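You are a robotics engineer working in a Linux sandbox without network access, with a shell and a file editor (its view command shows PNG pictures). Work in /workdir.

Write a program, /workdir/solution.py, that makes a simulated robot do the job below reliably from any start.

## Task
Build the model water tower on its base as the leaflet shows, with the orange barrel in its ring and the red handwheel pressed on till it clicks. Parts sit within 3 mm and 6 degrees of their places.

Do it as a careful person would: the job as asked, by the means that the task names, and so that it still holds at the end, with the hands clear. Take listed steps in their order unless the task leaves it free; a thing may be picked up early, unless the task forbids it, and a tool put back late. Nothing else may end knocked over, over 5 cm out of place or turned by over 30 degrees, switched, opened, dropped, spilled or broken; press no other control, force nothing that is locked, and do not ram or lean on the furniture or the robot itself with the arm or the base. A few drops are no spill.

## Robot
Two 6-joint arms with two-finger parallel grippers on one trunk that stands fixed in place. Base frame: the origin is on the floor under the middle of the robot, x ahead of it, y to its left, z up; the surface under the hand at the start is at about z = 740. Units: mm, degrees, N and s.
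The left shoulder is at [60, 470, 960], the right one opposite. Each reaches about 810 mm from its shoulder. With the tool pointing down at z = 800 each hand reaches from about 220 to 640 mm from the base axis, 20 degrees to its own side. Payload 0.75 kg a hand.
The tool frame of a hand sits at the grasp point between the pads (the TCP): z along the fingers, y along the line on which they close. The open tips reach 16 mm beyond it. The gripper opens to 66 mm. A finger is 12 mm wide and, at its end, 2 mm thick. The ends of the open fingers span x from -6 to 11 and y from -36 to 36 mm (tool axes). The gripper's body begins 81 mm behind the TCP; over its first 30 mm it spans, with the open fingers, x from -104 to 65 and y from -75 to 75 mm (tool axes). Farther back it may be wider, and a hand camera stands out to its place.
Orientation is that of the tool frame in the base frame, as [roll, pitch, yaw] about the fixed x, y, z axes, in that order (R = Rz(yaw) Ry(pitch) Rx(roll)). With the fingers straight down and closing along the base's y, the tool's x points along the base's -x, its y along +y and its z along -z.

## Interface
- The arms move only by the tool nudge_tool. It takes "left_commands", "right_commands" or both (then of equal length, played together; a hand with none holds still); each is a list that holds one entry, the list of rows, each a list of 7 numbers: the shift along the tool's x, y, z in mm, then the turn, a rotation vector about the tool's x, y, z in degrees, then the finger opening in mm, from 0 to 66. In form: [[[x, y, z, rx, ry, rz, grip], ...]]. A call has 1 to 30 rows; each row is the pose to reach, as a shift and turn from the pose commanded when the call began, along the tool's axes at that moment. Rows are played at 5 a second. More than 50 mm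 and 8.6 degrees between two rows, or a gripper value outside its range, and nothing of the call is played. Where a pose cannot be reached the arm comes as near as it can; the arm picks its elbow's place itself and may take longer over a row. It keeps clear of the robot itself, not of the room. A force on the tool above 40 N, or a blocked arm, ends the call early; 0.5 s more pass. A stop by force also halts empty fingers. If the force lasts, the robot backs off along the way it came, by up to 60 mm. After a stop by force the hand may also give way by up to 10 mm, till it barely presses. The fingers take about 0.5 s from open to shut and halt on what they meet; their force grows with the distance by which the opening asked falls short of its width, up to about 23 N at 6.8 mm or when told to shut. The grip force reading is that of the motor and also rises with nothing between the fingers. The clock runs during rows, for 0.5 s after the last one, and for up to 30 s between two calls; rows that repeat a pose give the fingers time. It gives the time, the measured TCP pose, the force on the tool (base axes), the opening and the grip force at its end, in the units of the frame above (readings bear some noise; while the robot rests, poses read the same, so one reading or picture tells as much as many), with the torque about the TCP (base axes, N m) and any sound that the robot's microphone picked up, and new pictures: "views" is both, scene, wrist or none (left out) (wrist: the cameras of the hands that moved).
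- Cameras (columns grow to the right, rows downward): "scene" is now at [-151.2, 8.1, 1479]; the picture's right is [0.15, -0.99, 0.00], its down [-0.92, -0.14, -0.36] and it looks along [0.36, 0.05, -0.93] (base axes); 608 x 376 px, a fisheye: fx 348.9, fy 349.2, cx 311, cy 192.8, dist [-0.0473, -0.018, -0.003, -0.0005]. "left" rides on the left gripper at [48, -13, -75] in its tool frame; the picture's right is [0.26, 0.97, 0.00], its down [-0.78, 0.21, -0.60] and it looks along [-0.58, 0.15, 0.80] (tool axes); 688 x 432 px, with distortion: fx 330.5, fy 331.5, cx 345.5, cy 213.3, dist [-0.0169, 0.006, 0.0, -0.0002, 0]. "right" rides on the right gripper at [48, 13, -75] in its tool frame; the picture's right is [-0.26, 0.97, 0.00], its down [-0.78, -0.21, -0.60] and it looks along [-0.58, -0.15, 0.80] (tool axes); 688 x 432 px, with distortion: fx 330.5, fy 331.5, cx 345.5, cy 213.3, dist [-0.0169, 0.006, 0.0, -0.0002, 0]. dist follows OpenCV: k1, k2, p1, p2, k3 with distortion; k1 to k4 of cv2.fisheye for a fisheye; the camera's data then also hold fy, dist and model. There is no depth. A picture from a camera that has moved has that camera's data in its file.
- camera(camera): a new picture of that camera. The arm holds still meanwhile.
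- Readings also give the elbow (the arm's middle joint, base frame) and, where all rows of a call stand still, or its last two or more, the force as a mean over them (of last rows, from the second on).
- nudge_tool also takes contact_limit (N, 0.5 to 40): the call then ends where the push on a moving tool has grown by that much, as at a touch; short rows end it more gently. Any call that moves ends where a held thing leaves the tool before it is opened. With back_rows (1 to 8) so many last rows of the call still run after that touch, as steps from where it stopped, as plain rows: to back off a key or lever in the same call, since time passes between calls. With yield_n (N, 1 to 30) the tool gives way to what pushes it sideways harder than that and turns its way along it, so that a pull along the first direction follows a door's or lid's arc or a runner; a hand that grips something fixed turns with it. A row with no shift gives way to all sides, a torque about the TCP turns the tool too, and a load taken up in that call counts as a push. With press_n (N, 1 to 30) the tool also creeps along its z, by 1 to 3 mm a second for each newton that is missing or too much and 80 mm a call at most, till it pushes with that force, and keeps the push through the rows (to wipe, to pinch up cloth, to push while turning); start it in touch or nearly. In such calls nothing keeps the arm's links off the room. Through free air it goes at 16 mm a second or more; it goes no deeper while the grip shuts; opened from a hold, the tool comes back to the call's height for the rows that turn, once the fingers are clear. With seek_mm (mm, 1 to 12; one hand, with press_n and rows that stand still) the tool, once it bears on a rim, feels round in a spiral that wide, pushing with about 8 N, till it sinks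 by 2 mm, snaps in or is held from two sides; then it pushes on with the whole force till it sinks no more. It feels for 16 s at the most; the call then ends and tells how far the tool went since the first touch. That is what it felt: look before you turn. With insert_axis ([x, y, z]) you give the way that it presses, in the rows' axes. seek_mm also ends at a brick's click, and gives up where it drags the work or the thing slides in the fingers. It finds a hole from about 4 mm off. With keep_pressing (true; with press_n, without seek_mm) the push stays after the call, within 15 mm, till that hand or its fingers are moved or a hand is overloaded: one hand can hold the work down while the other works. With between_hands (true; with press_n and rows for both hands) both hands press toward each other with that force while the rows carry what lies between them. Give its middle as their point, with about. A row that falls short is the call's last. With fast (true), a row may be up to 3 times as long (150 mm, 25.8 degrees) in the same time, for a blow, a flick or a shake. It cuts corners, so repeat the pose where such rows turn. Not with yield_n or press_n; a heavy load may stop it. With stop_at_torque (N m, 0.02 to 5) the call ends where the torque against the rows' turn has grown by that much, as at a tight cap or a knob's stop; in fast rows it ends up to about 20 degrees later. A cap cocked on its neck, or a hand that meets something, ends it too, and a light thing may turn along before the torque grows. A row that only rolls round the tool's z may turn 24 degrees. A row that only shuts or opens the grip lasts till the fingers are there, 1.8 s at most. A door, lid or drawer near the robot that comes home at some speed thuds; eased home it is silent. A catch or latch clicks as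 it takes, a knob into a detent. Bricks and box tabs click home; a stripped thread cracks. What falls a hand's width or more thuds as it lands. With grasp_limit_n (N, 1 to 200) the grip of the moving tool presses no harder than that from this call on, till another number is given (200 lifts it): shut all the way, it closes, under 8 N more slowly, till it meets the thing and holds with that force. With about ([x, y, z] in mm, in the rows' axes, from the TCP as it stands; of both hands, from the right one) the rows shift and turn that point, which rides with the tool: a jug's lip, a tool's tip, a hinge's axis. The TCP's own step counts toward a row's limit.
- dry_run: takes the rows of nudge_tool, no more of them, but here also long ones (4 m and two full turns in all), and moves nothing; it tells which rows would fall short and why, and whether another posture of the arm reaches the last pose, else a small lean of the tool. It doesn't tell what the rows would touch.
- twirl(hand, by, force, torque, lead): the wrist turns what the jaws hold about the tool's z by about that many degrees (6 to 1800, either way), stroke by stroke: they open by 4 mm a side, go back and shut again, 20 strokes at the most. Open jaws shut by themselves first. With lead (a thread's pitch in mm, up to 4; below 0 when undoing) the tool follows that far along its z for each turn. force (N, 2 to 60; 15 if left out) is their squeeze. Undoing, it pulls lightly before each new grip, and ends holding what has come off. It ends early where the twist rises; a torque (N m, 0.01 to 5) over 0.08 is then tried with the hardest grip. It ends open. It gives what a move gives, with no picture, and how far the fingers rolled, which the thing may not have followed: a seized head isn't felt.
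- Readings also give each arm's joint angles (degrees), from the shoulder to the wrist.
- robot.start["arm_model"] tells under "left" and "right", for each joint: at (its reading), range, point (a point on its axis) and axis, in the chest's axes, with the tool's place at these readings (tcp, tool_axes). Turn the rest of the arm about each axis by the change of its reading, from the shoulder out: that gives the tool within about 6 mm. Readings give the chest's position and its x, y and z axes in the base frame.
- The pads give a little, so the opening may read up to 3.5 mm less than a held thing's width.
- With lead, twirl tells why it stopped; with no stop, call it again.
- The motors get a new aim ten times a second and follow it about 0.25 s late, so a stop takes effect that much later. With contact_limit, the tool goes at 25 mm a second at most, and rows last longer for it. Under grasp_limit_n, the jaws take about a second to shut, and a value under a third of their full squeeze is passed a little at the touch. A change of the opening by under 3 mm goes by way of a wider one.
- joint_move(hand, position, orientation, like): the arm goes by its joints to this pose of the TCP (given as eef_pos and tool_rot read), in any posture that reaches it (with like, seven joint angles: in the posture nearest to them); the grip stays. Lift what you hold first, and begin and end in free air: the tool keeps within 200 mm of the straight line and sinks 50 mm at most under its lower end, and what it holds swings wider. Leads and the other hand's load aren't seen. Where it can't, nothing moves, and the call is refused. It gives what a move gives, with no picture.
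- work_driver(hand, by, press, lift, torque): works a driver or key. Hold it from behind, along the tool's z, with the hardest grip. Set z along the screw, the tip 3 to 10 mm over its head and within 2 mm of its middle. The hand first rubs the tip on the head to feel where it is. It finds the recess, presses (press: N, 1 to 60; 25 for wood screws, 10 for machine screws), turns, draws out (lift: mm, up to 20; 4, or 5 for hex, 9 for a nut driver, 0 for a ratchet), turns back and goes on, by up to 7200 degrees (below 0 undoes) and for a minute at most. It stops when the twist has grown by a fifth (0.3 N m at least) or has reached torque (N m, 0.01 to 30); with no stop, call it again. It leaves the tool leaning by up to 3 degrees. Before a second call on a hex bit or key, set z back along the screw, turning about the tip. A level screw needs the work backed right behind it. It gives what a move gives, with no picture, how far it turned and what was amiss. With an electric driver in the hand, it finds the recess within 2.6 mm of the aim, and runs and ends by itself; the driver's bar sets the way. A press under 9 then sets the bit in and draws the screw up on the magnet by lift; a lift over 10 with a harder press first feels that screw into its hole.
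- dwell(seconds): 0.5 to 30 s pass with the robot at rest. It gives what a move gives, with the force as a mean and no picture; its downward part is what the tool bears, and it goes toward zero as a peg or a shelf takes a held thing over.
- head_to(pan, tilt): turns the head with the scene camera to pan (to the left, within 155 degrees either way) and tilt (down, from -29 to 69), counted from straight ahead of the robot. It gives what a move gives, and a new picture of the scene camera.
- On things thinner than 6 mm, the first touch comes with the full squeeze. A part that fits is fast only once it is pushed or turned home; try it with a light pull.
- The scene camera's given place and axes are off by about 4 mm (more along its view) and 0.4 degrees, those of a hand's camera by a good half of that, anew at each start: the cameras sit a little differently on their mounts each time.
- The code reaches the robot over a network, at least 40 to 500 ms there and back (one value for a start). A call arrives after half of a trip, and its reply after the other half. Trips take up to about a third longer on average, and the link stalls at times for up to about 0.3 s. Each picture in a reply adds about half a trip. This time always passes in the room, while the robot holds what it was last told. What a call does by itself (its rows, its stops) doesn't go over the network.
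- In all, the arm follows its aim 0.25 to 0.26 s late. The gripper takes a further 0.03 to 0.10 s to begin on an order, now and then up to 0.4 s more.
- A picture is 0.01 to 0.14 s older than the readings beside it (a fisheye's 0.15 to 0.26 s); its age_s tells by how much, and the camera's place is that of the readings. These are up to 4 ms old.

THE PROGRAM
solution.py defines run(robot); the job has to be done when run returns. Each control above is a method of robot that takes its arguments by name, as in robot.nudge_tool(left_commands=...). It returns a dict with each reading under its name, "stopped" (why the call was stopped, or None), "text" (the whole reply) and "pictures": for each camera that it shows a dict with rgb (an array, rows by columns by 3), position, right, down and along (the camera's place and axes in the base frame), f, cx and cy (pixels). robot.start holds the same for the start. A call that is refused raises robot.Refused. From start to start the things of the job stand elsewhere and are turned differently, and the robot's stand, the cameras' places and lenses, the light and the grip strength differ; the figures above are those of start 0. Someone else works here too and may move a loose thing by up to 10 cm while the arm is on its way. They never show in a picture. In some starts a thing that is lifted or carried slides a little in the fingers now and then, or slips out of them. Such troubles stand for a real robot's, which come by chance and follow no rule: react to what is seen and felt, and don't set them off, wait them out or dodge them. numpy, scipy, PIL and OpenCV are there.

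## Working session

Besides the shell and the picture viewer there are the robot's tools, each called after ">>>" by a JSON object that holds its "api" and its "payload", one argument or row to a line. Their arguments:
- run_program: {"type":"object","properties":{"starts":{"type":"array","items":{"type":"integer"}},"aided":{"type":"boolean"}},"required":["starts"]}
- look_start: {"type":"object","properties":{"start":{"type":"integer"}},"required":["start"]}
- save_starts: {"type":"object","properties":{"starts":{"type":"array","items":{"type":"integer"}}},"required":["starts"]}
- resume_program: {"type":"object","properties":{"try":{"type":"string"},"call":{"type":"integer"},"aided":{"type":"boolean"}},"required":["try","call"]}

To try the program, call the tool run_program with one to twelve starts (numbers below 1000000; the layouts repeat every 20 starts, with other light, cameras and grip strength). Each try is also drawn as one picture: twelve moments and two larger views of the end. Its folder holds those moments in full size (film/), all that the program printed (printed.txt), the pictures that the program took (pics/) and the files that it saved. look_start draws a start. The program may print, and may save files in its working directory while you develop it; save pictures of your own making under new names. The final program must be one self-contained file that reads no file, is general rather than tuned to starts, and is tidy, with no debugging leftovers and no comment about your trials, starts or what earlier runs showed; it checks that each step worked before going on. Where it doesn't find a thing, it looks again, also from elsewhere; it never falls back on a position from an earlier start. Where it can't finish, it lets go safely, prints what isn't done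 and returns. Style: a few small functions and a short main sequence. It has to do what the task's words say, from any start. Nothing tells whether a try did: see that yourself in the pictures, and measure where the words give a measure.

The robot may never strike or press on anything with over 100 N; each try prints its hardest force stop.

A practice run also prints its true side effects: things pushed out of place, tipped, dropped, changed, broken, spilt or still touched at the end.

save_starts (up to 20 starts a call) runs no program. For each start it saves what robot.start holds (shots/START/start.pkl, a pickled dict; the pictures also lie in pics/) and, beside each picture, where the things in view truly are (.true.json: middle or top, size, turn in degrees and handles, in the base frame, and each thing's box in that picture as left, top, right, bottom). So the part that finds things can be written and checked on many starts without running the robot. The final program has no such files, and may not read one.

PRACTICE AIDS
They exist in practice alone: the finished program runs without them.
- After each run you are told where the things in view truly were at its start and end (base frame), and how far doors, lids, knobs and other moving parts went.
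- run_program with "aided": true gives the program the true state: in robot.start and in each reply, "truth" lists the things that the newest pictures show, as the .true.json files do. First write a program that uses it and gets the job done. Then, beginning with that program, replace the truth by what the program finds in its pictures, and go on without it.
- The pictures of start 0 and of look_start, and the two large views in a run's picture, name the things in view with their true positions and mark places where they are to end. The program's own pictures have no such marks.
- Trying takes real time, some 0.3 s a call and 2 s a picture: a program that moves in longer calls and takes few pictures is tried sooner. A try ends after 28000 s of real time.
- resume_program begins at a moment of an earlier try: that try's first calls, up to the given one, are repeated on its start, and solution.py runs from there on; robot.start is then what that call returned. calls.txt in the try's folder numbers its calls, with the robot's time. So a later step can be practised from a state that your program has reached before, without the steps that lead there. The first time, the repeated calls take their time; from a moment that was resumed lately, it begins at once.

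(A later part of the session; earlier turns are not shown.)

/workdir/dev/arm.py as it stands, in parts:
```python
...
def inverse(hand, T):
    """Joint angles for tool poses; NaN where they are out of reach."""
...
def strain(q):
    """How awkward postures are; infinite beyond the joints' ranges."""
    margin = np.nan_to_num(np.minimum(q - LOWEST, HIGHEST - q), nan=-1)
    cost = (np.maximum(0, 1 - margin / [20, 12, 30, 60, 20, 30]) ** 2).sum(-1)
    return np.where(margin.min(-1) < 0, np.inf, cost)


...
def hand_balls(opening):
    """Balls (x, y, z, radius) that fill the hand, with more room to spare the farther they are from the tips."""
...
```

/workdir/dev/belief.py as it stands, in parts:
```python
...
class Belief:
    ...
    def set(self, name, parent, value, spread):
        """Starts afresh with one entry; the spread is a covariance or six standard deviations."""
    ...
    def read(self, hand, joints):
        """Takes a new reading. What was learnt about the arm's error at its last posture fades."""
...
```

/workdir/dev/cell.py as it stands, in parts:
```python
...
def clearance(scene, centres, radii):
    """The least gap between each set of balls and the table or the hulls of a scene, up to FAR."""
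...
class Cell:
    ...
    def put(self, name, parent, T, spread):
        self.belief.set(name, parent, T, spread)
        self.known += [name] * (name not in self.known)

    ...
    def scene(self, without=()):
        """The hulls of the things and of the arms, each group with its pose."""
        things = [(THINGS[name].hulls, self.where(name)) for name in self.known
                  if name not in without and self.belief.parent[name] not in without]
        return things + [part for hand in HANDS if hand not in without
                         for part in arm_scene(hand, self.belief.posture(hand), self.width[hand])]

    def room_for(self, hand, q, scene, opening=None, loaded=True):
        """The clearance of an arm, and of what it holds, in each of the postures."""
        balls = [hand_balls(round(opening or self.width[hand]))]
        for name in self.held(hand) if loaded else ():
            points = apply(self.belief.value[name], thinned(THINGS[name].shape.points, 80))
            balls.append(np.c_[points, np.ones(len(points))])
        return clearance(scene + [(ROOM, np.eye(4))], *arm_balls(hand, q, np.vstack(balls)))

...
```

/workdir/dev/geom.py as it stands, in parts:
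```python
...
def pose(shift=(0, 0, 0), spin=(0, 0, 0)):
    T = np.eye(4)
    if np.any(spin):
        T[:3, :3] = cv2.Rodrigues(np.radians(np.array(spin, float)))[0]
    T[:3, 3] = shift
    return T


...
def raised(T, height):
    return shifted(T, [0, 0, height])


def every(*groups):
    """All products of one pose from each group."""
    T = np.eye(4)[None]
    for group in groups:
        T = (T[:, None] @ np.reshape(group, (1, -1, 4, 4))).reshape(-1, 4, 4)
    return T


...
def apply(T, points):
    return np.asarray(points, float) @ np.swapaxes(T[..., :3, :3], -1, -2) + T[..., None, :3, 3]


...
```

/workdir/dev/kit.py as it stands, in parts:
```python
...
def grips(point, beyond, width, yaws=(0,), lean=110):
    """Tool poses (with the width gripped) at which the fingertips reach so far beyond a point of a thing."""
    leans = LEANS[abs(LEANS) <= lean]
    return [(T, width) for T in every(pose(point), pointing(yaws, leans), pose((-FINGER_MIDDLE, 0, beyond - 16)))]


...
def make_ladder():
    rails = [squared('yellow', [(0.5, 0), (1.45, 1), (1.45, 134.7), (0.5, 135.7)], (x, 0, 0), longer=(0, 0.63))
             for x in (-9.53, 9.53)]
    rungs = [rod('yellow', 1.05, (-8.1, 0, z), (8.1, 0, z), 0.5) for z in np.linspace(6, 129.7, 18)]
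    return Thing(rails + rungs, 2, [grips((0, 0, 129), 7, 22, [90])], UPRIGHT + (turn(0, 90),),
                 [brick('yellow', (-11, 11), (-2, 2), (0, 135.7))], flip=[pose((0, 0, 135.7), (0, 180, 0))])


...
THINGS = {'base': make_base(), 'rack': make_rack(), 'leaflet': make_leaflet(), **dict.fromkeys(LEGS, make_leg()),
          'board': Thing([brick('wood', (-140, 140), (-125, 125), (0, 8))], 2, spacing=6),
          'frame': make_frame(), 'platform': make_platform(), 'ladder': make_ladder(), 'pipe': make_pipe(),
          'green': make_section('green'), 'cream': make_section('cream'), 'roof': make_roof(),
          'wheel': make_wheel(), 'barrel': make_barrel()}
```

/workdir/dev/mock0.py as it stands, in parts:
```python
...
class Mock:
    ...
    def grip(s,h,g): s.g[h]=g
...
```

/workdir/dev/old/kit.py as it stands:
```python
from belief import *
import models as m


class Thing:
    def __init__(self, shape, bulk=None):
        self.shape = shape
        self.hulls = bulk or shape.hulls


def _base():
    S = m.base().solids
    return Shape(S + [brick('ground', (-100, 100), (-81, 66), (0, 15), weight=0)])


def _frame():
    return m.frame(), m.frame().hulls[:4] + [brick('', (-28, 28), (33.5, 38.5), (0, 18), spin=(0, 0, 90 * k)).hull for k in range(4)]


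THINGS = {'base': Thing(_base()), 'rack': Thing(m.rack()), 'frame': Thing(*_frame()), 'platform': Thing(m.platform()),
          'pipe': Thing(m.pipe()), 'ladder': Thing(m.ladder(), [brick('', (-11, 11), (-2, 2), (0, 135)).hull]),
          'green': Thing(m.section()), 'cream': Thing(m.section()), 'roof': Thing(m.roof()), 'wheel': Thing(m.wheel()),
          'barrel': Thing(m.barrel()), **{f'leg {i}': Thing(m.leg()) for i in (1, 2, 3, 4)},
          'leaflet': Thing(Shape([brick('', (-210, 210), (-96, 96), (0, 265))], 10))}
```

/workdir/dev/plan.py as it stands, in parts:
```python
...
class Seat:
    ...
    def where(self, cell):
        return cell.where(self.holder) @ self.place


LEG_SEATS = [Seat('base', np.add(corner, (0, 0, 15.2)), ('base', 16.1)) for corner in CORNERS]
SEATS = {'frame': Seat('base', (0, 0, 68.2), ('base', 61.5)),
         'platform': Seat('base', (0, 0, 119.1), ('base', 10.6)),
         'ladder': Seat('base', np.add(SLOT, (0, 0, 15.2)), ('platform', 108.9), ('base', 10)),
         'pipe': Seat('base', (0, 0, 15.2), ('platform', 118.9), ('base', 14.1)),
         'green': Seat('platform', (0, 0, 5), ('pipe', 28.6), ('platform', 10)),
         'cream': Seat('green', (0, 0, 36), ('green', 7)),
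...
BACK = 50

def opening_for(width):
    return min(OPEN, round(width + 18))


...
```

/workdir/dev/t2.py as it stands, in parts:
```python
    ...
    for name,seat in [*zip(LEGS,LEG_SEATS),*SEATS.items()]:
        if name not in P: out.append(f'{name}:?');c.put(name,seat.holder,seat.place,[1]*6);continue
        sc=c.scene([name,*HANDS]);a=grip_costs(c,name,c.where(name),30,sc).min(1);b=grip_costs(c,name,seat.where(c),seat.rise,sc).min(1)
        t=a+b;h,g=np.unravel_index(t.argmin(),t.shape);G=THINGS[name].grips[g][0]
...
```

```bash
cd /workdir/dev; python - <<'EOF'
s=open('plan.py').read()
a=s.index("def opening_for")
s=s[:a].rstrip()+'''
TAKING, LEAVING = 16, 8


def opening_for(width, slack):
    return min(OPEN, round(width + slack))


def grip_costs(cell, name, T, rise, scene, slack):
    """How awkward it is to grip a thing at T and to lift it, by hand, symmetry and grip."""
    thing = THINGS[name]
    tools = every(T, thing.symmetries, [grip for grip, _ in thing.grips])
    openings = np.tile([opening_for(width, slack) for _, width in thing.grips], len(thing.symmetries))
    stations = np.array([tools, tools @ pose((0, 0, -BACK / 2)), tools @ pose((0, 0, -BACK)), raised(tools, rise)])
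    costs = []
    for hand in HANDS:
        q = inverse(hand, stations)
        cost, gap = strain(q).max(0) + 2 * (1 + tools[:, 2, 2]), np.zeros(len(tools))
        for opening in set(openings):
            usable = np.isfinite(cost) & (tools[:, 2, 2] < 0.05) & (openings == opening)
            if usable.any():
                gap[usable] = cell.room_for(hand, q[:, usable], scene, opening, False).min(0)
        costs.append(np.where(gap > 0, cost + 2 / (1 + abs(gap) / 2), np.inf))
    return np.reshape(costs, (2, len(thing.symmetries), -1))
'''
open('plan.py','w').write(s)
s=open('kit.py').read()
s=s.replace("[grips((0, 0, 129), 7, 22, [90])]","[grips((0, 0, 129), 7, 22, [90]), grips((0, 0, 127), 7, 4)]")
open('kit.py','w').write(s)
s=open('t2.py').read()
s=s.replace("30,sc)","30,sc,TAKING)").replace("seat.rise,sc)","seat.rise,sc,LEAVING)").replace("        if name not in P:","        if name[:3] not in sys.argv[1:]: c.put(name,seat.holder,seat.place,[1]*6);continue\n        if name not in P:")
open('t2.py','w').write(s)
EOF
export OMP_NUM_THREADS=1 OPENBLAS_NUM_THREADS=1; time python t2.py lad whe bar
```

```text
0 [414 -31] -164 lad:L1.2/20 whe:L1.9/30 barrel:?
1 [530  32] 3 lad:--(0.1,inf,1.7) whe:--(0.7,inf,inf) bar:L1.2/30
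2 [508 -97] -180 lad:L3.4/50 whe:R1.9/30 bar:--(0.2,inf,inf)
3 [401 -78] -105 lad:L1.5/30 whe:--(1.0,inf,0.8) bar:L2.8/60
4 [499   2] -8 lad:--(0.1,3.4,1.2) whe:--(0.4,inf,inf) bar:L1.2/30
5 [547 -46] 170 lad:--(0.1,2.4,inf) whe:L2.0/30 bar:--(0.2,inf,inf)
6 [445 -17] -92 lad:L1.1/20 whe:--(1.5,inf,0.7) bar:L2.8/50
7 [542  -8] -87 lad:L2.4/40 whe:--(0.7,inf,0.7) bar:L1.2/30
8 [484   6] 20 lad:L3.1/40 whe:--(0.7,inf,inf) bar:L1.7/30
9 [500 -27] -72 lad:L1.8/30 whe:R1.9/30 bar:L1.2/30
10 [464 -92] -89 lad:L2.6/40 whe:--(0.8,inf,0.7) bar:L1.2/30
11 [546 -50] -175 lad:L3.2/50 whe:R1.9/30 bar:--(0.8,inf,inf)
12 [445  -8] 45 lad:L2.5/40 whe:L3.1/40 bar:--(0.3,inf,0.9)
13 [340 -26] -180 lad:L0.7/10 whe:--(1.0,inf,inf) bar:L3.7/60
14 [533 -27] -93 lad:L2.7/40 whe:--(0.7,inf,0.7) bar:L1.2/30
15 [459 -22] -97 lad:L1.4/30 whe:--(1.0,inf,0.7) bar:L2.6/50
16 [513   0] -81 lad:L1.5/30 whe:R2.7/30 bar:L1.2/30
17 [547 -34] -178 lad:L3.2/50 wheel:? bar:--(0.3,inf,inf)
18 [466 -50] 1 lad:--(0.1,inf,0.6) whe:--(1.2,inf,inf) bar:L1.6/30
19 [479  -2] -33 lad:L2.3/30 wheel:? bar:L1.2/30
real	0m14.467s
user	0m14.226s
sys	0m0.134s
```

```bash
cd /workdir/dev; export OMP_NUM_THREADS=1 OPENBLAS_NUM_THREADS=1; cat > t3.py <<'EOF'
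from t2 import *
c=Cell(Mock(13));c.put('base',None,pose((500,0,740)),[1]*6)
for name,seat in [*zip(LEGS,LEG_SEATS),*SEATS.items()]: c.put(name,seat.holder,seat.place,[1]*6)
for name,pt,bey,w in [('wheel',9,5,28),('barrel',21,6,21.5)]:
    sc=c.scene([name,*HANDS]);T=SEATS[name].where(c);B=hand_balls(round(w+8));print(name,'rows lean, cols heading of the fingers',np.arange(0,360,15))
    for lean in (20,30,40,50,60,70,-30,-40,-50,-60):
        G=np.array([g for g,_ in grips((0,0,pt),bey,w,np.arange(0,360,15)+180*(lean<0))]).reshape(24,-1,4,4)[:,list(LEANS).index(lean)]
        st=np.array([T@G,T@G@pose((0,0,-25)),T@G@pose((0,0,-50)),raised(T@G,18)])
        print(lean,''.join(f'{x:5.0f}' for x in clearance(sc,apply(st,B[:,:3]),B[:,3]).min(0)))
EOF
python t3.py
```

```text
wheel rows lean, cols heading of the fingers [  0  15  30  45  60  75  90 105 120 135 150 165 180 195 210 225 240 255 270 285 300 315 330 345]
20   -32  -32  -37  -36  -25  -20  -19  -16  -14   -8  -11  -11   -8   -3   -6  -20  -16  -24  -36  -37  -32  -32  -39  -39
30   -38  -36  -35  -31  -20  -23  -16  -11   -4    0    4    6    7    6    4  -10  -22  -17  -30  -35  -37  -38  -42  -42
40   -36  -36  -36  -23  -22  -15   -9   -3    2    2    4    5    7    5    4    1  -20  -19  -22  -36  -36  -36  -44  -44
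50   -32  -32  -24  -23  -19  -10   -5    0    3    2    3    5    7    5    3    2   -9  -16  -19  -23  -32  -32  -43  -43
60   -31  -26  -23  -23  -14   -8   -4    1    4    2    4    5    7    5    4    2    1  -12  -20  -23  -24  -30  -47  -47
70   -26  -23  -22  -17  -14   -8   -3    3    3    3    3    4    5    4    3    3    1  -10  -18  -17  -22  -32  -32  -33
-30   -39  -37  -36  -27  -19  -20  -16  -11   -4    0    2    4    5    4    2   -7  -19  -19  -26  -35  -37  -39  -45  -45
-40   -40  -38  -33  -25  -22  -15   -9   -0    4    2    4    5    7    5    4    2  -17  -22  -22  -32  -38  -40  -41  -41
-50   -28  -27  -25  -21  -17  -10   -4    1    3    2    3    5    7    5    3    2   -5  -14  -21  -23  -27  -29  -39  -39
-60   -28  -25  -22  -17  -15   -7   -4    2    3    2    3    4    7    4    3    2    1   -8  -20  -25  -25  -26  -37  -37
barrel rows lean, cols heading of the fingers [  0  15  30  45  60  75  90 105 120 135 150 165 180 195 210 225 240 255 270 285 300 315 330 345]
20    -5   -9  -10   -7  -11  -14  -19  -23  -20  -33  -37  -37  -32  -37  -37  -32  -33  -37  -34  -26  -16  -22   -7    0
30     8    8    5    3   -1   -8  -12  -20  -20  -26  -38  -38  -38  -46  -46  -38  -36  -38  -31  -20  -22  -11    5    8
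40     8    8    8    8    5    0   -5  -10  -23  -22  -34  -40  -39  -42  -42  -39  -35  -40  -22  -22  -22    0    8    8
50     8    8    8    8    8    3   -1   -8  -16  -22  -22  -28  -28  -43  -45  -34  -28  -28  -22  -20  -14    8    8    8
60     8    8    8    8    8    4   -0   -4  -12  -19  -22  -26  -32  -45  -49  -32  -26  -21  -19  -10   -4    8    8    8
70     2    2    2    2    2    2    1   -4   -8  -16  -25  -23  -28  -33  -37  -27  -24  -18  -19  -13   -1    2    2    2
-30     5    4    2   -0   -2   -7  -12  -16  -24  -23  -34  -39  -38  -49  -49  -38  -35  -39  -30  -23  -21   -7    2    4
-40     8    8    8    8    6   -0   -7  -13  -23  -23  -30  -36  -37  -41  -45  -37  -36  -36  -23  -23  -19    4    8    8
-50     8    8    8    8    8    4   -0   -5  -14  -21  -23  -26  -29  -35  -37  -31  -26  -23  -21  -17  -11    8    8    8
-60     3    3    3    3    3    3    0   -4  -10  -17  -26  -26  -31  -34  -34  -32  -26  -25  -19   -7   -1    3    3    3
```

```bash
cd /workdir; ls -la dev; wc -l dev/*.py
```

```text
total 231460
drwxr-xr-x 5 agent agent      4096 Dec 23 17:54 .
drwxr-xr-x 7 agent agent      4096 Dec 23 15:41 ..
drwxr-xr-x 2 agent agent      4096 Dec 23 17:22 __pycache__
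-rw-r--r-- 1 agent agent      1151 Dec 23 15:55 an1.py
-rw-r--r-- 1 agent agent      5689 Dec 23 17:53 arm.py
-rw-r--r-- 1 agent agent     34210 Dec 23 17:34 ba.pkl
-rw-r--r-- 1 agent agent      5950 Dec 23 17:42 ba.py
-rw-r--r-- 1 agent agent      1118 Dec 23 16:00 ba0.pkl
-rw-r--r-- 1 agent agent      2179 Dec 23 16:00 ba0.py
-rw-r--r-- 1 agent agent      1318 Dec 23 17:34 ba1.py
-rw-r--r-- 1 agent agent     40842 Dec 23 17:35 ba2.pkl
-rw-r--r-- 1 agent agent       968 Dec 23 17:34 ba2.py
-rw-r--r-- 1 agent agent     40793 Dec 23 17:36 ba3.pkl
-rw-r--r-- 1 agent agent      1330 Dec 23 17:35 ba3.py
-rw-r--r-- 1 agent agent     40800 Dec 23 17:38 ba4.pkl
-rw-r--r-- 1 agent agent       429 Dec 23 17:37 ba4.py
-rw-r--r-- 1 agent agent     42235 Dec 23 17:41 ba5.pkl
-rw-r--r-- 1 agent agent      2115 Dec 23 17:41 ba5.py
-rw-r--r-- 1 agent agent     43771 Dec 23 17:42 ba6.pkl
-rw-r--r-- 1 agent agent      1870 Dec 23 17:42 ba6.py
-rw-r--r-- 1 agent agent     43826 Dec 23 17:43 ba7.pkl
-rw-r--r-- 1 agent agent      2024 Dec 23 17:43 ba7.py
-rw-r--r-- 1 agent agent      4272 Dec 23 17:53 belief.py
-rw-r--r-- 1 agent agent      1143 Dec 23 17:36 cal3.py
-rw-r--r-- 1 agent agent      1436 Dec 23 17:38 cal4.py
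-rw-r--r-- 1 agent agent      1983 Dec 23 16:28 calib.py
-rw-r--r-- 1 agent agent      2047 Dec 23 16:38 calib2.py
-rw-r--r-- 1 agent agent     13347 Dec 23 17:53 cell.py
-rw-r--r-- 1 agent agent      3348 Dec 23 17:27 collect1.py
-rw-r--r-- 1 agent agent       501 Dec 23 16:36 crop.py
-rw-r--r-- 1 agent agent      1525 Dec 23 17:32 data10.py
-rw-r--r-- 1 agent agent      1337 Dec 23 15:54 fric.py
-rw-r--r-- 1 agent agent      7064 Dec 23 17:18 geom.py
-rw-r--r-- 1 agent agent      5580 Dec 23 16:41 geom_old.py
-rw-r--r-- 1 agent agent      2532 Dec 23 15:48 kin.py
-rw-r--r-- 1 agent agent      1539 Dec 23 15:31 kin0.py
-rw-r--r-- 1 agent agent      7168 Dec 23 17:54 kit.py
-rw-r--r-- 1 agent agent      1341 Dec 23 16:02 m_base.py
-rw-r--r-- 1 agent agent      1466 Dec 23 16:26 m_base2.py
-rw-r--r-- 1 agent agent       818 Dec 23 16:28 m_base3.py
-rw-r--r-- 1 agent agent 235993322 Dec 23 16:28 meta7.pkl
-rw-r--r-- 1 agent agent    469220 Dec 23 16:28 meta7s.pkl
-rw-r--r-- 1 agent agent      2036 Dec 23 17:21 mock0.py
-rw-r--r-- 1 agent agent      6454 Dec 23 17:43 models.py
-rw-r--r-- 1 agent agent       698 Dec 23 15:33 mont.py
-rw-r--r-- 1 agent agent      2272 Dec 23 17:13 mounts7.pkl
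-rw-r--r-- 1 agent agent     11954 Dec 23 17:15 obs5.pkl
drwxr-xr-x 2 agent agent      4096 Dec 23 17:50 old
-rw-r--r-- 1 agent agent       799 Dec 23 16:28 p_base.pkl
-rw-r--r-- 1 agent agent      2455 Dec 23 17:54 plan.py
-rw-r--r-- 1 agent agent      1301 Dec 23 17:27 plot.py
-rw-r--r-- 1 agent agent       562 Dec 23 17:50 t1.py
-rw-r--r-- 1 agent agent      1628 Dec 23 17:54 t2.py
-rw-r--r-- 1 agent agent       754 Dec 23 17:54 t3.py
-rw-r--r-- 1 agent agent      2916 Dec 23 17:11 tools.py
drwxr-xr-x 2 agent agent      4096 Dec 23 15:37 v
-rw-r--r-- 1 agent agent      9424 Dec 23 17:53 vis.py
    20 dev/an1.py
   124 dev/arm.py
    82 dev/ba.py
    35 dev/ba0.py
    28 dev/ba1.py
    16 dev/ba2.py
    23 dev/ba3.py
     9 dev/ba4.py
    32 dev/ba5.py
    31 dev/ba6.py
    37 dev/ba7.py
    95 dev/belief.py
    19 dev/cal3.py
    20 dev/cal4.py
    33 dev/calib.py
    33 dev/calib2.py
   278 dev/cell.py
    53 dev/collect1.py
     9 dev/crop.py
    31 dev/data10.py
    23 dev/fric.py
   180 dev/geom.py
   131 dev/geom_old.py
    47 dev/kin.py
    33 dev/kin0.py
   140 dev/kit.py
    18 dev/m_base.py
    25 dev/m_base2.py
    15 dev/m_base3.py
    32 dev/mock0.py
    72 dev/models.py
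    14 dev/mont.py
    52 dev/plan.py
    18 dev/plot.py
    10 dev/t1.py
    28 dev/t2.py
     9 dev/t3.py
    47 dev/tools.py
   175 dev/vis.py
  2077 total
```

```bash
cd /workdir/dev; cat geom.py arm.py belief.py
```

```text
from functools import lru_cache
from itertools import product

import cv2
import numpy as np
from numpy.linalg import inv, norm
from scipy.spatial import ConvexHull
from scipy.spatial.transform import Rotation


# ---------------------------------------------------------------- poses (4 x 4; mm, degrees)

def pose(shift=(0, 0, 0), spin=(0, 0, 0)):
    T = np.eye(4)
    if np.any(spin):
        T[:3, :3] = cv2.Rodrigues(np.radians(np.array(spin, float)))[0]
    T[:3, 3] = shift
    return T


def moved(step):
    return pose(step[:3], step[3:])


def twist(T):
    return np.concatenate([T[..., :3, 3], Rotation.from_matrix(T[..., :3, :3]).as_rotvec(degrees=True)], -1)


def turn(axis, angle):
    """Turns about x, y or z (axis 0, 1, 2); the angle may be an array."""
    c, s = np.cos(np.radians(angle)), np.sin(np.radians(angle))
    i, j = (axis + 1) % 3, (axis + 2) % 3
    T = np.zeros(np.shape(angle) + (4, 4))
    T[..., 3, 3] = T[..., axis, axis] = 1
    T[..., i, i] = T[..., j, j] = c
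    T[..., j, i], T[..., i, j] = s, -s
    return T


def shifted(T, shift):
    T = np.array(T)
    T[..., :3, 3] += shift
    return T


def raised(T, height):
    return shifted(T, [0, 0, height])


def every(*groups):
    """All products of one pose from each group."""
    T = np.eye(4)[None]
    for group in groups:
        T = (T[:, None] @ np.reshape(group, (1, -1, 4, 4))).reshape(-1, 4, 4)
    return T


def spins(count):
    return turn(2, np.arange(count) * 360 / count)


def apply(T, points):
    return np.asarray(points, float) @ np.swapaxes(T[..., :3, :3], -1, -2) + T[..., None, :3, 3]


def unit(v):
    return v / (norm(v, axis=-1, keepdims=True) + 1e-12)


def heading(T):
    return np.degrees(np.arctan2(T[..., 1, 0] - T[..., 0, 1], T[..., 0, 0] + T[..., 1, 1]))


def tilt(T):
    return np.degrees(np.arccos(np.clip(T[..., 2, 2], -1, 1)))


def thinned(items, limit):
    return items[np.linspace(0, len(items) - 1, min(len(items), limit)).round().astype(int)]


# ---------------------------------------------------------------- solids

RIDGE, GROOVE, SMOOTH, MOUTH = range(4)


class Hull:
    def __init__(self, points):
        hull = ConvexHull(points)
        self.corners = hull.points[hull.vertices]
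        self.planes = np.unique(hull.equations.round(3), axis=0)
        self.middle = (self.corners.min(0) + self.corners.max(0)) / 2
        self.radius = norm(self.corners - self.middle, axis=1).max()

    def gap(self, points):
        """Roughly how far the points lie outside."""
        return (points @ self.planes[:, :3].T + self.planes[:, 3]).max(-1)

    def hides(self, eye, points, margin):
        ray = points - eye
        along = unit(ray) @ (self.middle - eye)
        near = norm(self.middle - eye) ** 2 - along ** 2 < (self.radius + margin) ** 2
        if near.any():
            rate = ray[near] @ self.planes[:, :3].T
            with np.errstate(divide='ignore', invalid='ignore'):
                cut = (margin - self.planes[:, 3] - self.planes[:, :3] @ eye) / rate
            enter = np.where(rate < 0, cut, 0).max(1, initial=0)
            leave = np.where(rate >= 0, cut, 1).min(1, initial=1)
            near[near] = enter < leave
        return near


class Solid:
    """A body through a stack of rings of corners. Its edges count with the given weight in a picture."""

    def __init__(self, paint, rings, at=(0, 0, 0), spin=(0, 0, 0), weight=1.0):
        self.paint, self.weight = paint, weight
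        count = rings.shape[1]
        following = np.roll(rings, -1, 1)
        faces = unit(np.cross((following - rings)[:-1], np.diff(rings, axis=0)))
        faces = np.concatenate([np.tile([0, 0, -1], (1, count, 1)), faces, np.tile([0, 0, 1], (1, count, 1))])
        out, up = faces[:, 0] @ unit(np.cross(following[0, 0] - rings[0, 0], [0, 0, 1])), faces[:, 0, 2]
        edges = []
        for i, ring in enumerate(rings):
            inner = min(out[i], out[i + 1]) < -0.1
            convex = out[i] * up[i + 1] > up[i] * out[i + 1]
            if convex or not inner:
                faint = 0.3 < abs(up[i + 1]) < 0.95 if inner else faces[i, 0] @ faces[i + 1, 0] > 0.9
                kind = SMOOTH if faint else MOUTH if inner else RIDGE if convex else GROOVE
                edges.append((ring, following[i], faces[i], faces[i + 1], np.full(count, kind)))
            if out[i] > 0.1:
                edges.append((rings[i - 1], ring, np.roll(faces[i], 1, 0), faces[i],
                              np.full(count, RIDGE if count == 4 else SMOOTH)))
        T = pose(at, spin)
        start, end, one, other, self.kind = map(np.concatenate, zip(*edges))
        self.start, self.end = apply(T, start), apply(T, end)
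        self.normals = np.stack([one, other], 1) @ T[:3, :3].T
        self.hull = Hull(apply(T, rings.reshape(-1, 3)))


def lathed(paint, profile, *place, sides=24, **options):
    """A round solid from a profile of (radius, z) points, up the outside and down into any hole."""
    circle = spins(sides)[:, :2, 0] * (1 + 2.4 / sides ** 2)
    return Solid(paint, np.array([np.c_[r * circle, np.full(sides, z)] for r, z in profile]), *place, **options)


def squared(paint, profile, *place, longer=(0, 0), **options):
    """Like lathed, but square, or longer by so much on each side."""
    square = np.array([[1, 1], [-1, 1], [-1, -1], [1, -1]])
    return Solid(paint, np.array([np.c_[square * np.add(r, longer), np.full(4, z)] for r, z in profile]),
                 *place, **options)


def tapered(paint, *sections, **options):
    """A solid through rectangles (z, x from, x to, y from, y to)."""
    return Solid(paint, np.array([[(x1, y1, z), (x0, y1, z), (x0, y0, z), (x1, y0, z)]
                                  for z, x0, x1, y0, y1 in sections], float), **options)


def brick(paint, x, y, z, **options):
    return tapered(paint, *[(level, *sorted(x), *sorted(y)) for level in sorted(z)], **options)


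class Shape:
    """A rigid thing: its solids, and points along their edges."""

    def __init__(self, solids, spacing=2.0):
        self.solids = solids
        self.hulls = [s.hull for s in solids]
        self.corners = np.vstack([h.corners for h in self.hulls])
        start, end, normals, kind = (np.concatenate([getattr(s, key) for s in solids])
                                     for key in ('start', 'end', 'normals', 'kind'))
        owner = np.concatenate([np.full(len(s.kind), i) for i, s in enumerate(solids)])
        length, weight = norm(end - start, axis=1), np.array([s.weight for s in solids])[owner]
        count = np.ceil(length / spacing).astype(int) * (weight > 0)
        self.edge = edge = np.repeat(np.arange(len(count)), count)
        self.share = share = np.concatenate([(np.arange(n) + 0.5) / max(n, 1) for n in count])[:, None]
        self.points = start[edge] * (1 - share) + end[edge] * share
        self.along, self.normals, self.kind, self.owner = unit(end - start)[edge], normals[edge], kind[edge], owner[edge]
        self.weight = weight[edge] * np.minimum(1, 1.3 * length[edge] / count[edge] / spacing)
from geom import *


# ---------------------------------------------------------------- the arms

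HANDS = ('left', 'right')
OTHER = {'left': 'right', 'right': 'left'}
SHOULDER = {'left': (60, 470, 960), 'right': (60, -470, 960)}
UPPER_ARM, FOREARM, WRIST = (59.55, 0, 300), 300, 199.7
LINKS = [(2, (0, 0, 0)), (1, UPPER_ARM), (1, (0, 0, FOREARM)), (2, (0, 0, 0)), (1, (0, 0, 0)), (2, (0, 0, WRIST))]
LOWEST = np.array([-100, -85, 22, -130, 12, -168])
HIGHEST = np.array([100, 64, 150, 130, 119, 168])
MOUNT = {'left': pose((47.8, -12.65, -74.5), (-31.15, -23.97, 72.4)),
         'right': pose((47.8, 12.65, -74.5), (-25.7, -33.35, 100.76))}
OPEN = 66


def joint_frames(hand, q):
    """The frames of the six joints, and the tool's."""
    T, frames = pose(SHOULDER[hand]), []
    for j, (axis, link) in enumerate(LINKS):
        frames.append(T @ turn(axis, q[..., j]))
        T = frames[-1] @ pose(link)
    return frames + [T]


def forward(hand, q):
    return joint_frames(hand, q)[-1]


def inverse(hand, T):
    """Joint angles for tool poses; NaN where they are out of reach."""
    x, y, z = np.moveaxis(T[..., :3, 3] - WRIST * T[..., :3, 2] - SHOULDER[hand], -1, 0)
    upper, crank = norm(UPPER_ARM), np.arctan2(UPPER_ARM[0], UPPER_ARM[2])
    with np.errstate(invalid='ignore'):
        bend = np.arccos((x * x + y * y + z * z - upper ** 2 - FOREARM ** 2) / (2 * upper * FOREARM))
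    waist = np.arctan2(y, x)
    lift = np.arctan2(np.hypot(x, y), z) - np.arctan2(FOREARM * np.sin(bend), upper + FOREARM * np.cos(bend))
    M = turn(1, -np.degrees(lift + bend)) @ turn(2, -np.degrees(waist)) @ T
    return np.degrees(np.stack([waist, lift - crank, bend + crank, np.arctan2(M[..., 1, 2], M[..., 0, 2]),
                                np.arccos(np.clip(M[..., 2, 2], -1, 1)), np.arctan2(M[..., 2, 1], -M[..., 2, 0])], -1))


def pointing(yaw, lean):
    """Tool orientations that point down and, by the lean, toward the yaw."""
    return every(turn(2, yaw), turn(1, 180 - np.asarray(lean)))


def strain(q):
    """How awkward postures are; infinite beyond the joints' ranges."""
    margin = np.nan_to_num(np.minimum(q - LOWEST, HIGHEST - q), nan=-1)
    cost = (np.maximum(0, 1 - margin / [20, 12, 30, 60, 20, 30]) ** 2).sum(-1)
    return np.where(margin.min(-1) < 0, np.inf, cost)


def gravity_load(hand, q):
    """The torque of the arm's weight on each joint, in N m."""
    frames = joint_frames(hand, q)
    shoulder, elbow, wrist = (frames[j][..., :3, 3] for j in (1, 2, 3))
    masses = [(1, (shoulder + elbow) / 2, 1.0), (2, (elbow + wrist) / 2, 1.1), (5, wrist + 90 * frames[5][..., :3, 2], 1.0)]
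    return np.stack([sum(np.cross(frames[j][..., :3, axis], at - frames[j][..., :3, 3])[..., 2] * -0.0098 * mass
                         for link, at, mass in masses if link >= j) for j, (axis, _) in enumerate(LINKS)], -1)


def friction_band(hand, q):
    """The middle and the half width of the band in which each joint comes to rest off its command."""
    load = gravity_load(hand, q)
    return load * [0, 0.15, 0.10, 0, 0, 0], abs(load) * [0, 0.12, 0.04, 0, 0, 0] + [0.08, 0, 0, 0.1, 0.15, 0.05]


# ---------------------------------------------------------------- the hand

FINGER_TIP = [(8.2, 35.4, 16), (-1.7, 35.4, 16), (-1.7, 32.9, 16), (8.2, 32.8, 16)]
FINGER_KNEE = [(20, 59, -42), (-21.6, 57, -42), (-21.6, 38.4, -42), (18.9, 40, -42)]
FINGER_ROOT = [(31, 62, -50), (-25, 62, -50), (-25, 39, -50), (31, 40, -50)]
FINGER_FOOT = [(25, 62, -85), (-28, 62, -85), (-28, 40, -85), (25, 40, -85)]
HAND_BODY = [((-22, 22), (-75, 75), (-111, -81)), ((-25, 25), (-30, 30), (-220, -111)),
             ((22, 65), (-22, 22), (-100, -64)), ((-104, -25), (-25, 25), (-155, -105))]


def finger_rings(opening, *sections):
    rings = np.add(sections, [0, (opening - OPEN) / 2, 0])
    return rings, (rings * [1, -1, 1])[:, ::-1]


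def finger_shape():
    shape = Shape([Solid('dark', rings) for rings in finger_rings(OPEN, FINGER_KNEE, FINGER_TIP)], 1.0)
    shape.weight *= shape.points[:, 2] > -40
    return shape


@lru_cache(None)
def finger_hulls(opening):
    return [Hull(rings.reshape(-1, 3)) for sections in ((FINGER_KNEE, FINGER_TIP), (FINGER_FOOT, FINGER_ROOT, FINGER_KNEE))
            for rings in finger_rings(opening, *sections)]


BODY_HULLS = [brick('dark', *sides).hull for sides in HAND_BODY]


@lru_cache(None)
def hand_balls(opening):
    """Balls (x, y, z, radius) that fill the hand, with more room to spare the farther they are from the tips."""
    sections = np.array([FINGER_FOOT, FINGER_ROOT, FINGER_KNEE, FINGER_TIP])
    balls = []
    for z in (14.7, 11.5, 7.5, 2.5, -4, -12, -22, -35, -52, -72):
        ring = np.array([[np.interp(z, sections[:, 0, 2], sections[:, k, i]) for i in (0, 1)] for k in range(4)])
        (x0, y0), (x1, y1) = ring.min(0), ring.max(0)
        r = (y1 - y0) / 2
        balls += [(x, side * (y0 + r + (opening - OPEN) / 2), z, r + 0.05 * (16 - z)) for side in (1, -1)
                  for x in np.linspace(x0 + r, x1 - r, int(np.ceil((x1 - x0) / (2 * r))))]
    for sides in HAND_BODY:
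        r = np.ptp(sides, axis=1).min() / 2
        axes = [np.linspace(low + r, high - r, int(np.ceil((high - low) / (2 * r)))) for low, high in sides]
        balls += [(*at, r + 7) for at in product(*axes)]
    return np.array(balls)


def arm_balls(hand, q, carried):
    """The balls that the tool carries and those of the forearm, in the base frame, for many postures."""
    frames = joint_frames(hand, q)
    forearm = np.c_[np.zeros((5, 2)), np.linspace(0, -240, 5)]
    return (np.concatenate([apply(frames[-1], carried[:, :3]), apply(frames[3], forearm)], -2),
            np.r_[carried[:, 3], [42] * 5])
from arm import *


# ---------------------------------------------------------------- what is known, and how well

JITTER = np.array([0.25, 0.25, 0.25, 0.08, 0.08, 0.05])


def adjoint(T):
    """Maps a small step of the frame T to the same motion of the frame in which T is given."""
    A = np.kron(np.eye(2), T[:3, :3])
    A[:3, 3:] = np.radians(np.cross(T[:3, 3], T[:3, :3].T).T)
    return A


def scatter(deviations, frame=np.eye(4)):
    """The covariance of a thing's pose from standard deviations along the axes of a frame on it."""
    A = adjoint(frame)
    return A @ np.diag(np.square(deviations)) @ A.T


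class Belief:
    """A Kalman filter over a tree of poses, and over the errors of the arms' joint readings."""

    def __init__(self):
        self.parent, self.value, self.slot, self.joints = {}, {}, {}, {}
        self.cov = np.zeros((0, 0))
        for hand in HANDS:
            self.set(hand + ' joints', None, np.zeros(6), [0.9, 0.8, 0.8, 2.6, 2, 2.8])
            self.set(hand, None, np.eye(4), JITTER)
            self.set(hand + ' eye', hand, MOUNT[hand], [1.8, 1.8, 2.2, 0.2, 0.2, 0.2])

    def set(self, name, parent, value, spread):
        """Starts afresh with one entry; the spread is a covariance or six standard deviations."""
        if name not in self.slot:
            self.slot[name] = slice(len(self.cov), len(self.cov) + 6)
            self.cov = np.pad(self.cov, (0, 6))
        self.parent[name], self.value[name] = parent, value
        self.cov[self.slot[name]] = self.cov[:, self.slot[name]] = 0
        self.loosen(name, spread)

    def loosen(self, name, spread):
        self.cov[self.slot[name], self.slot[name]] += spread if np.ndim(spread) == 2 else scatter(spread)

    def read(self, hand, joints):
        """Takes a new reading. What was learnt about the arm's error at its last posture fades."""
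        travel = norm(joints - self.joints.get(hand, joints))
        self.joints[hand] = joints
        if travel > 0.02:
            keep = 0.9 * np.exp(-travel / 15)
            self.value[hand] = moved(keep * twist(self.value[hand]))
            self.cov[self.slot[hand]] *= keep
            self.cov[:, self.slot[hand]] *= keep
            self.loosen(hand, JITTER * np.sqrt(1 - keep ** 2))
            self.loosen(hand + ' joints', np.array([1, 1, 1, 2, 2, 2]) * 0.001 * np.sqrt(travel))

    def posture(self, hand):
        return self.joints[hand] + self.value[hand + ' joints']

    def where(self, name):
        if name in HANDS:
            return forward(name, self.posture(name)) @ self.value[name]
        return np.eye(4) if name is None else self.where(self.parent[name]) @ self.value[name]

    def between(self, frame, name):
        return inv(self.where(frame)) @ self.where(name)

    def jacobian(self, name, frame):
        """How each entry moves the named thing, as a step of the given frame."""
        J, back = np.zeros((6, len(self.cov))), inv(frame)
        while name is not None:
            J[:, self.slot[name]] = adjoint(back @ self.where(name))
            if name in HANDS:
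                frames = joint_frames(name, self.posture(name))
                J[:, self.slot[name + ' joints']] = np.transpose([adjoint(back @ F)[:, 3 + axis]
                                                                  for F, (axis, _) in zip(frames, LINKS)])
            name = self.parent[name]
        return J

    def doubt(self, frame, name):
        """The covariance of a thing's pose as seen from a frame, and its Jacobian."""
        at = self.where(name)
        J = self.jacobian(name, at) - self.jacobian(frame, at)
        return J @ self.cov @ J.T + np.diag([0.1, 0.1, 0.1, 0.06, 0.06, 0.06]) ** 2, J

    def update(self, frame, name, T, information):
        """Takes in a fit that began from the belief and ended at T."""
        spread, J = self.doubt(frame, name)
        gain = self.cov @ J.T @ inv(spread)
        step = gain @ twist(inv(self.between(frame, name)) @ T)
        self.cov -= gain @ (spread - inv(inv(spread) + information)) @ gain.T
        self.cov = (self.cov + self.cov.T) / 2
        for key, value in self.value.items():
            part = step[self.slot[key]]
            self.value[key] = value + part if value.ndim == 1 else value @ moved(part)
```

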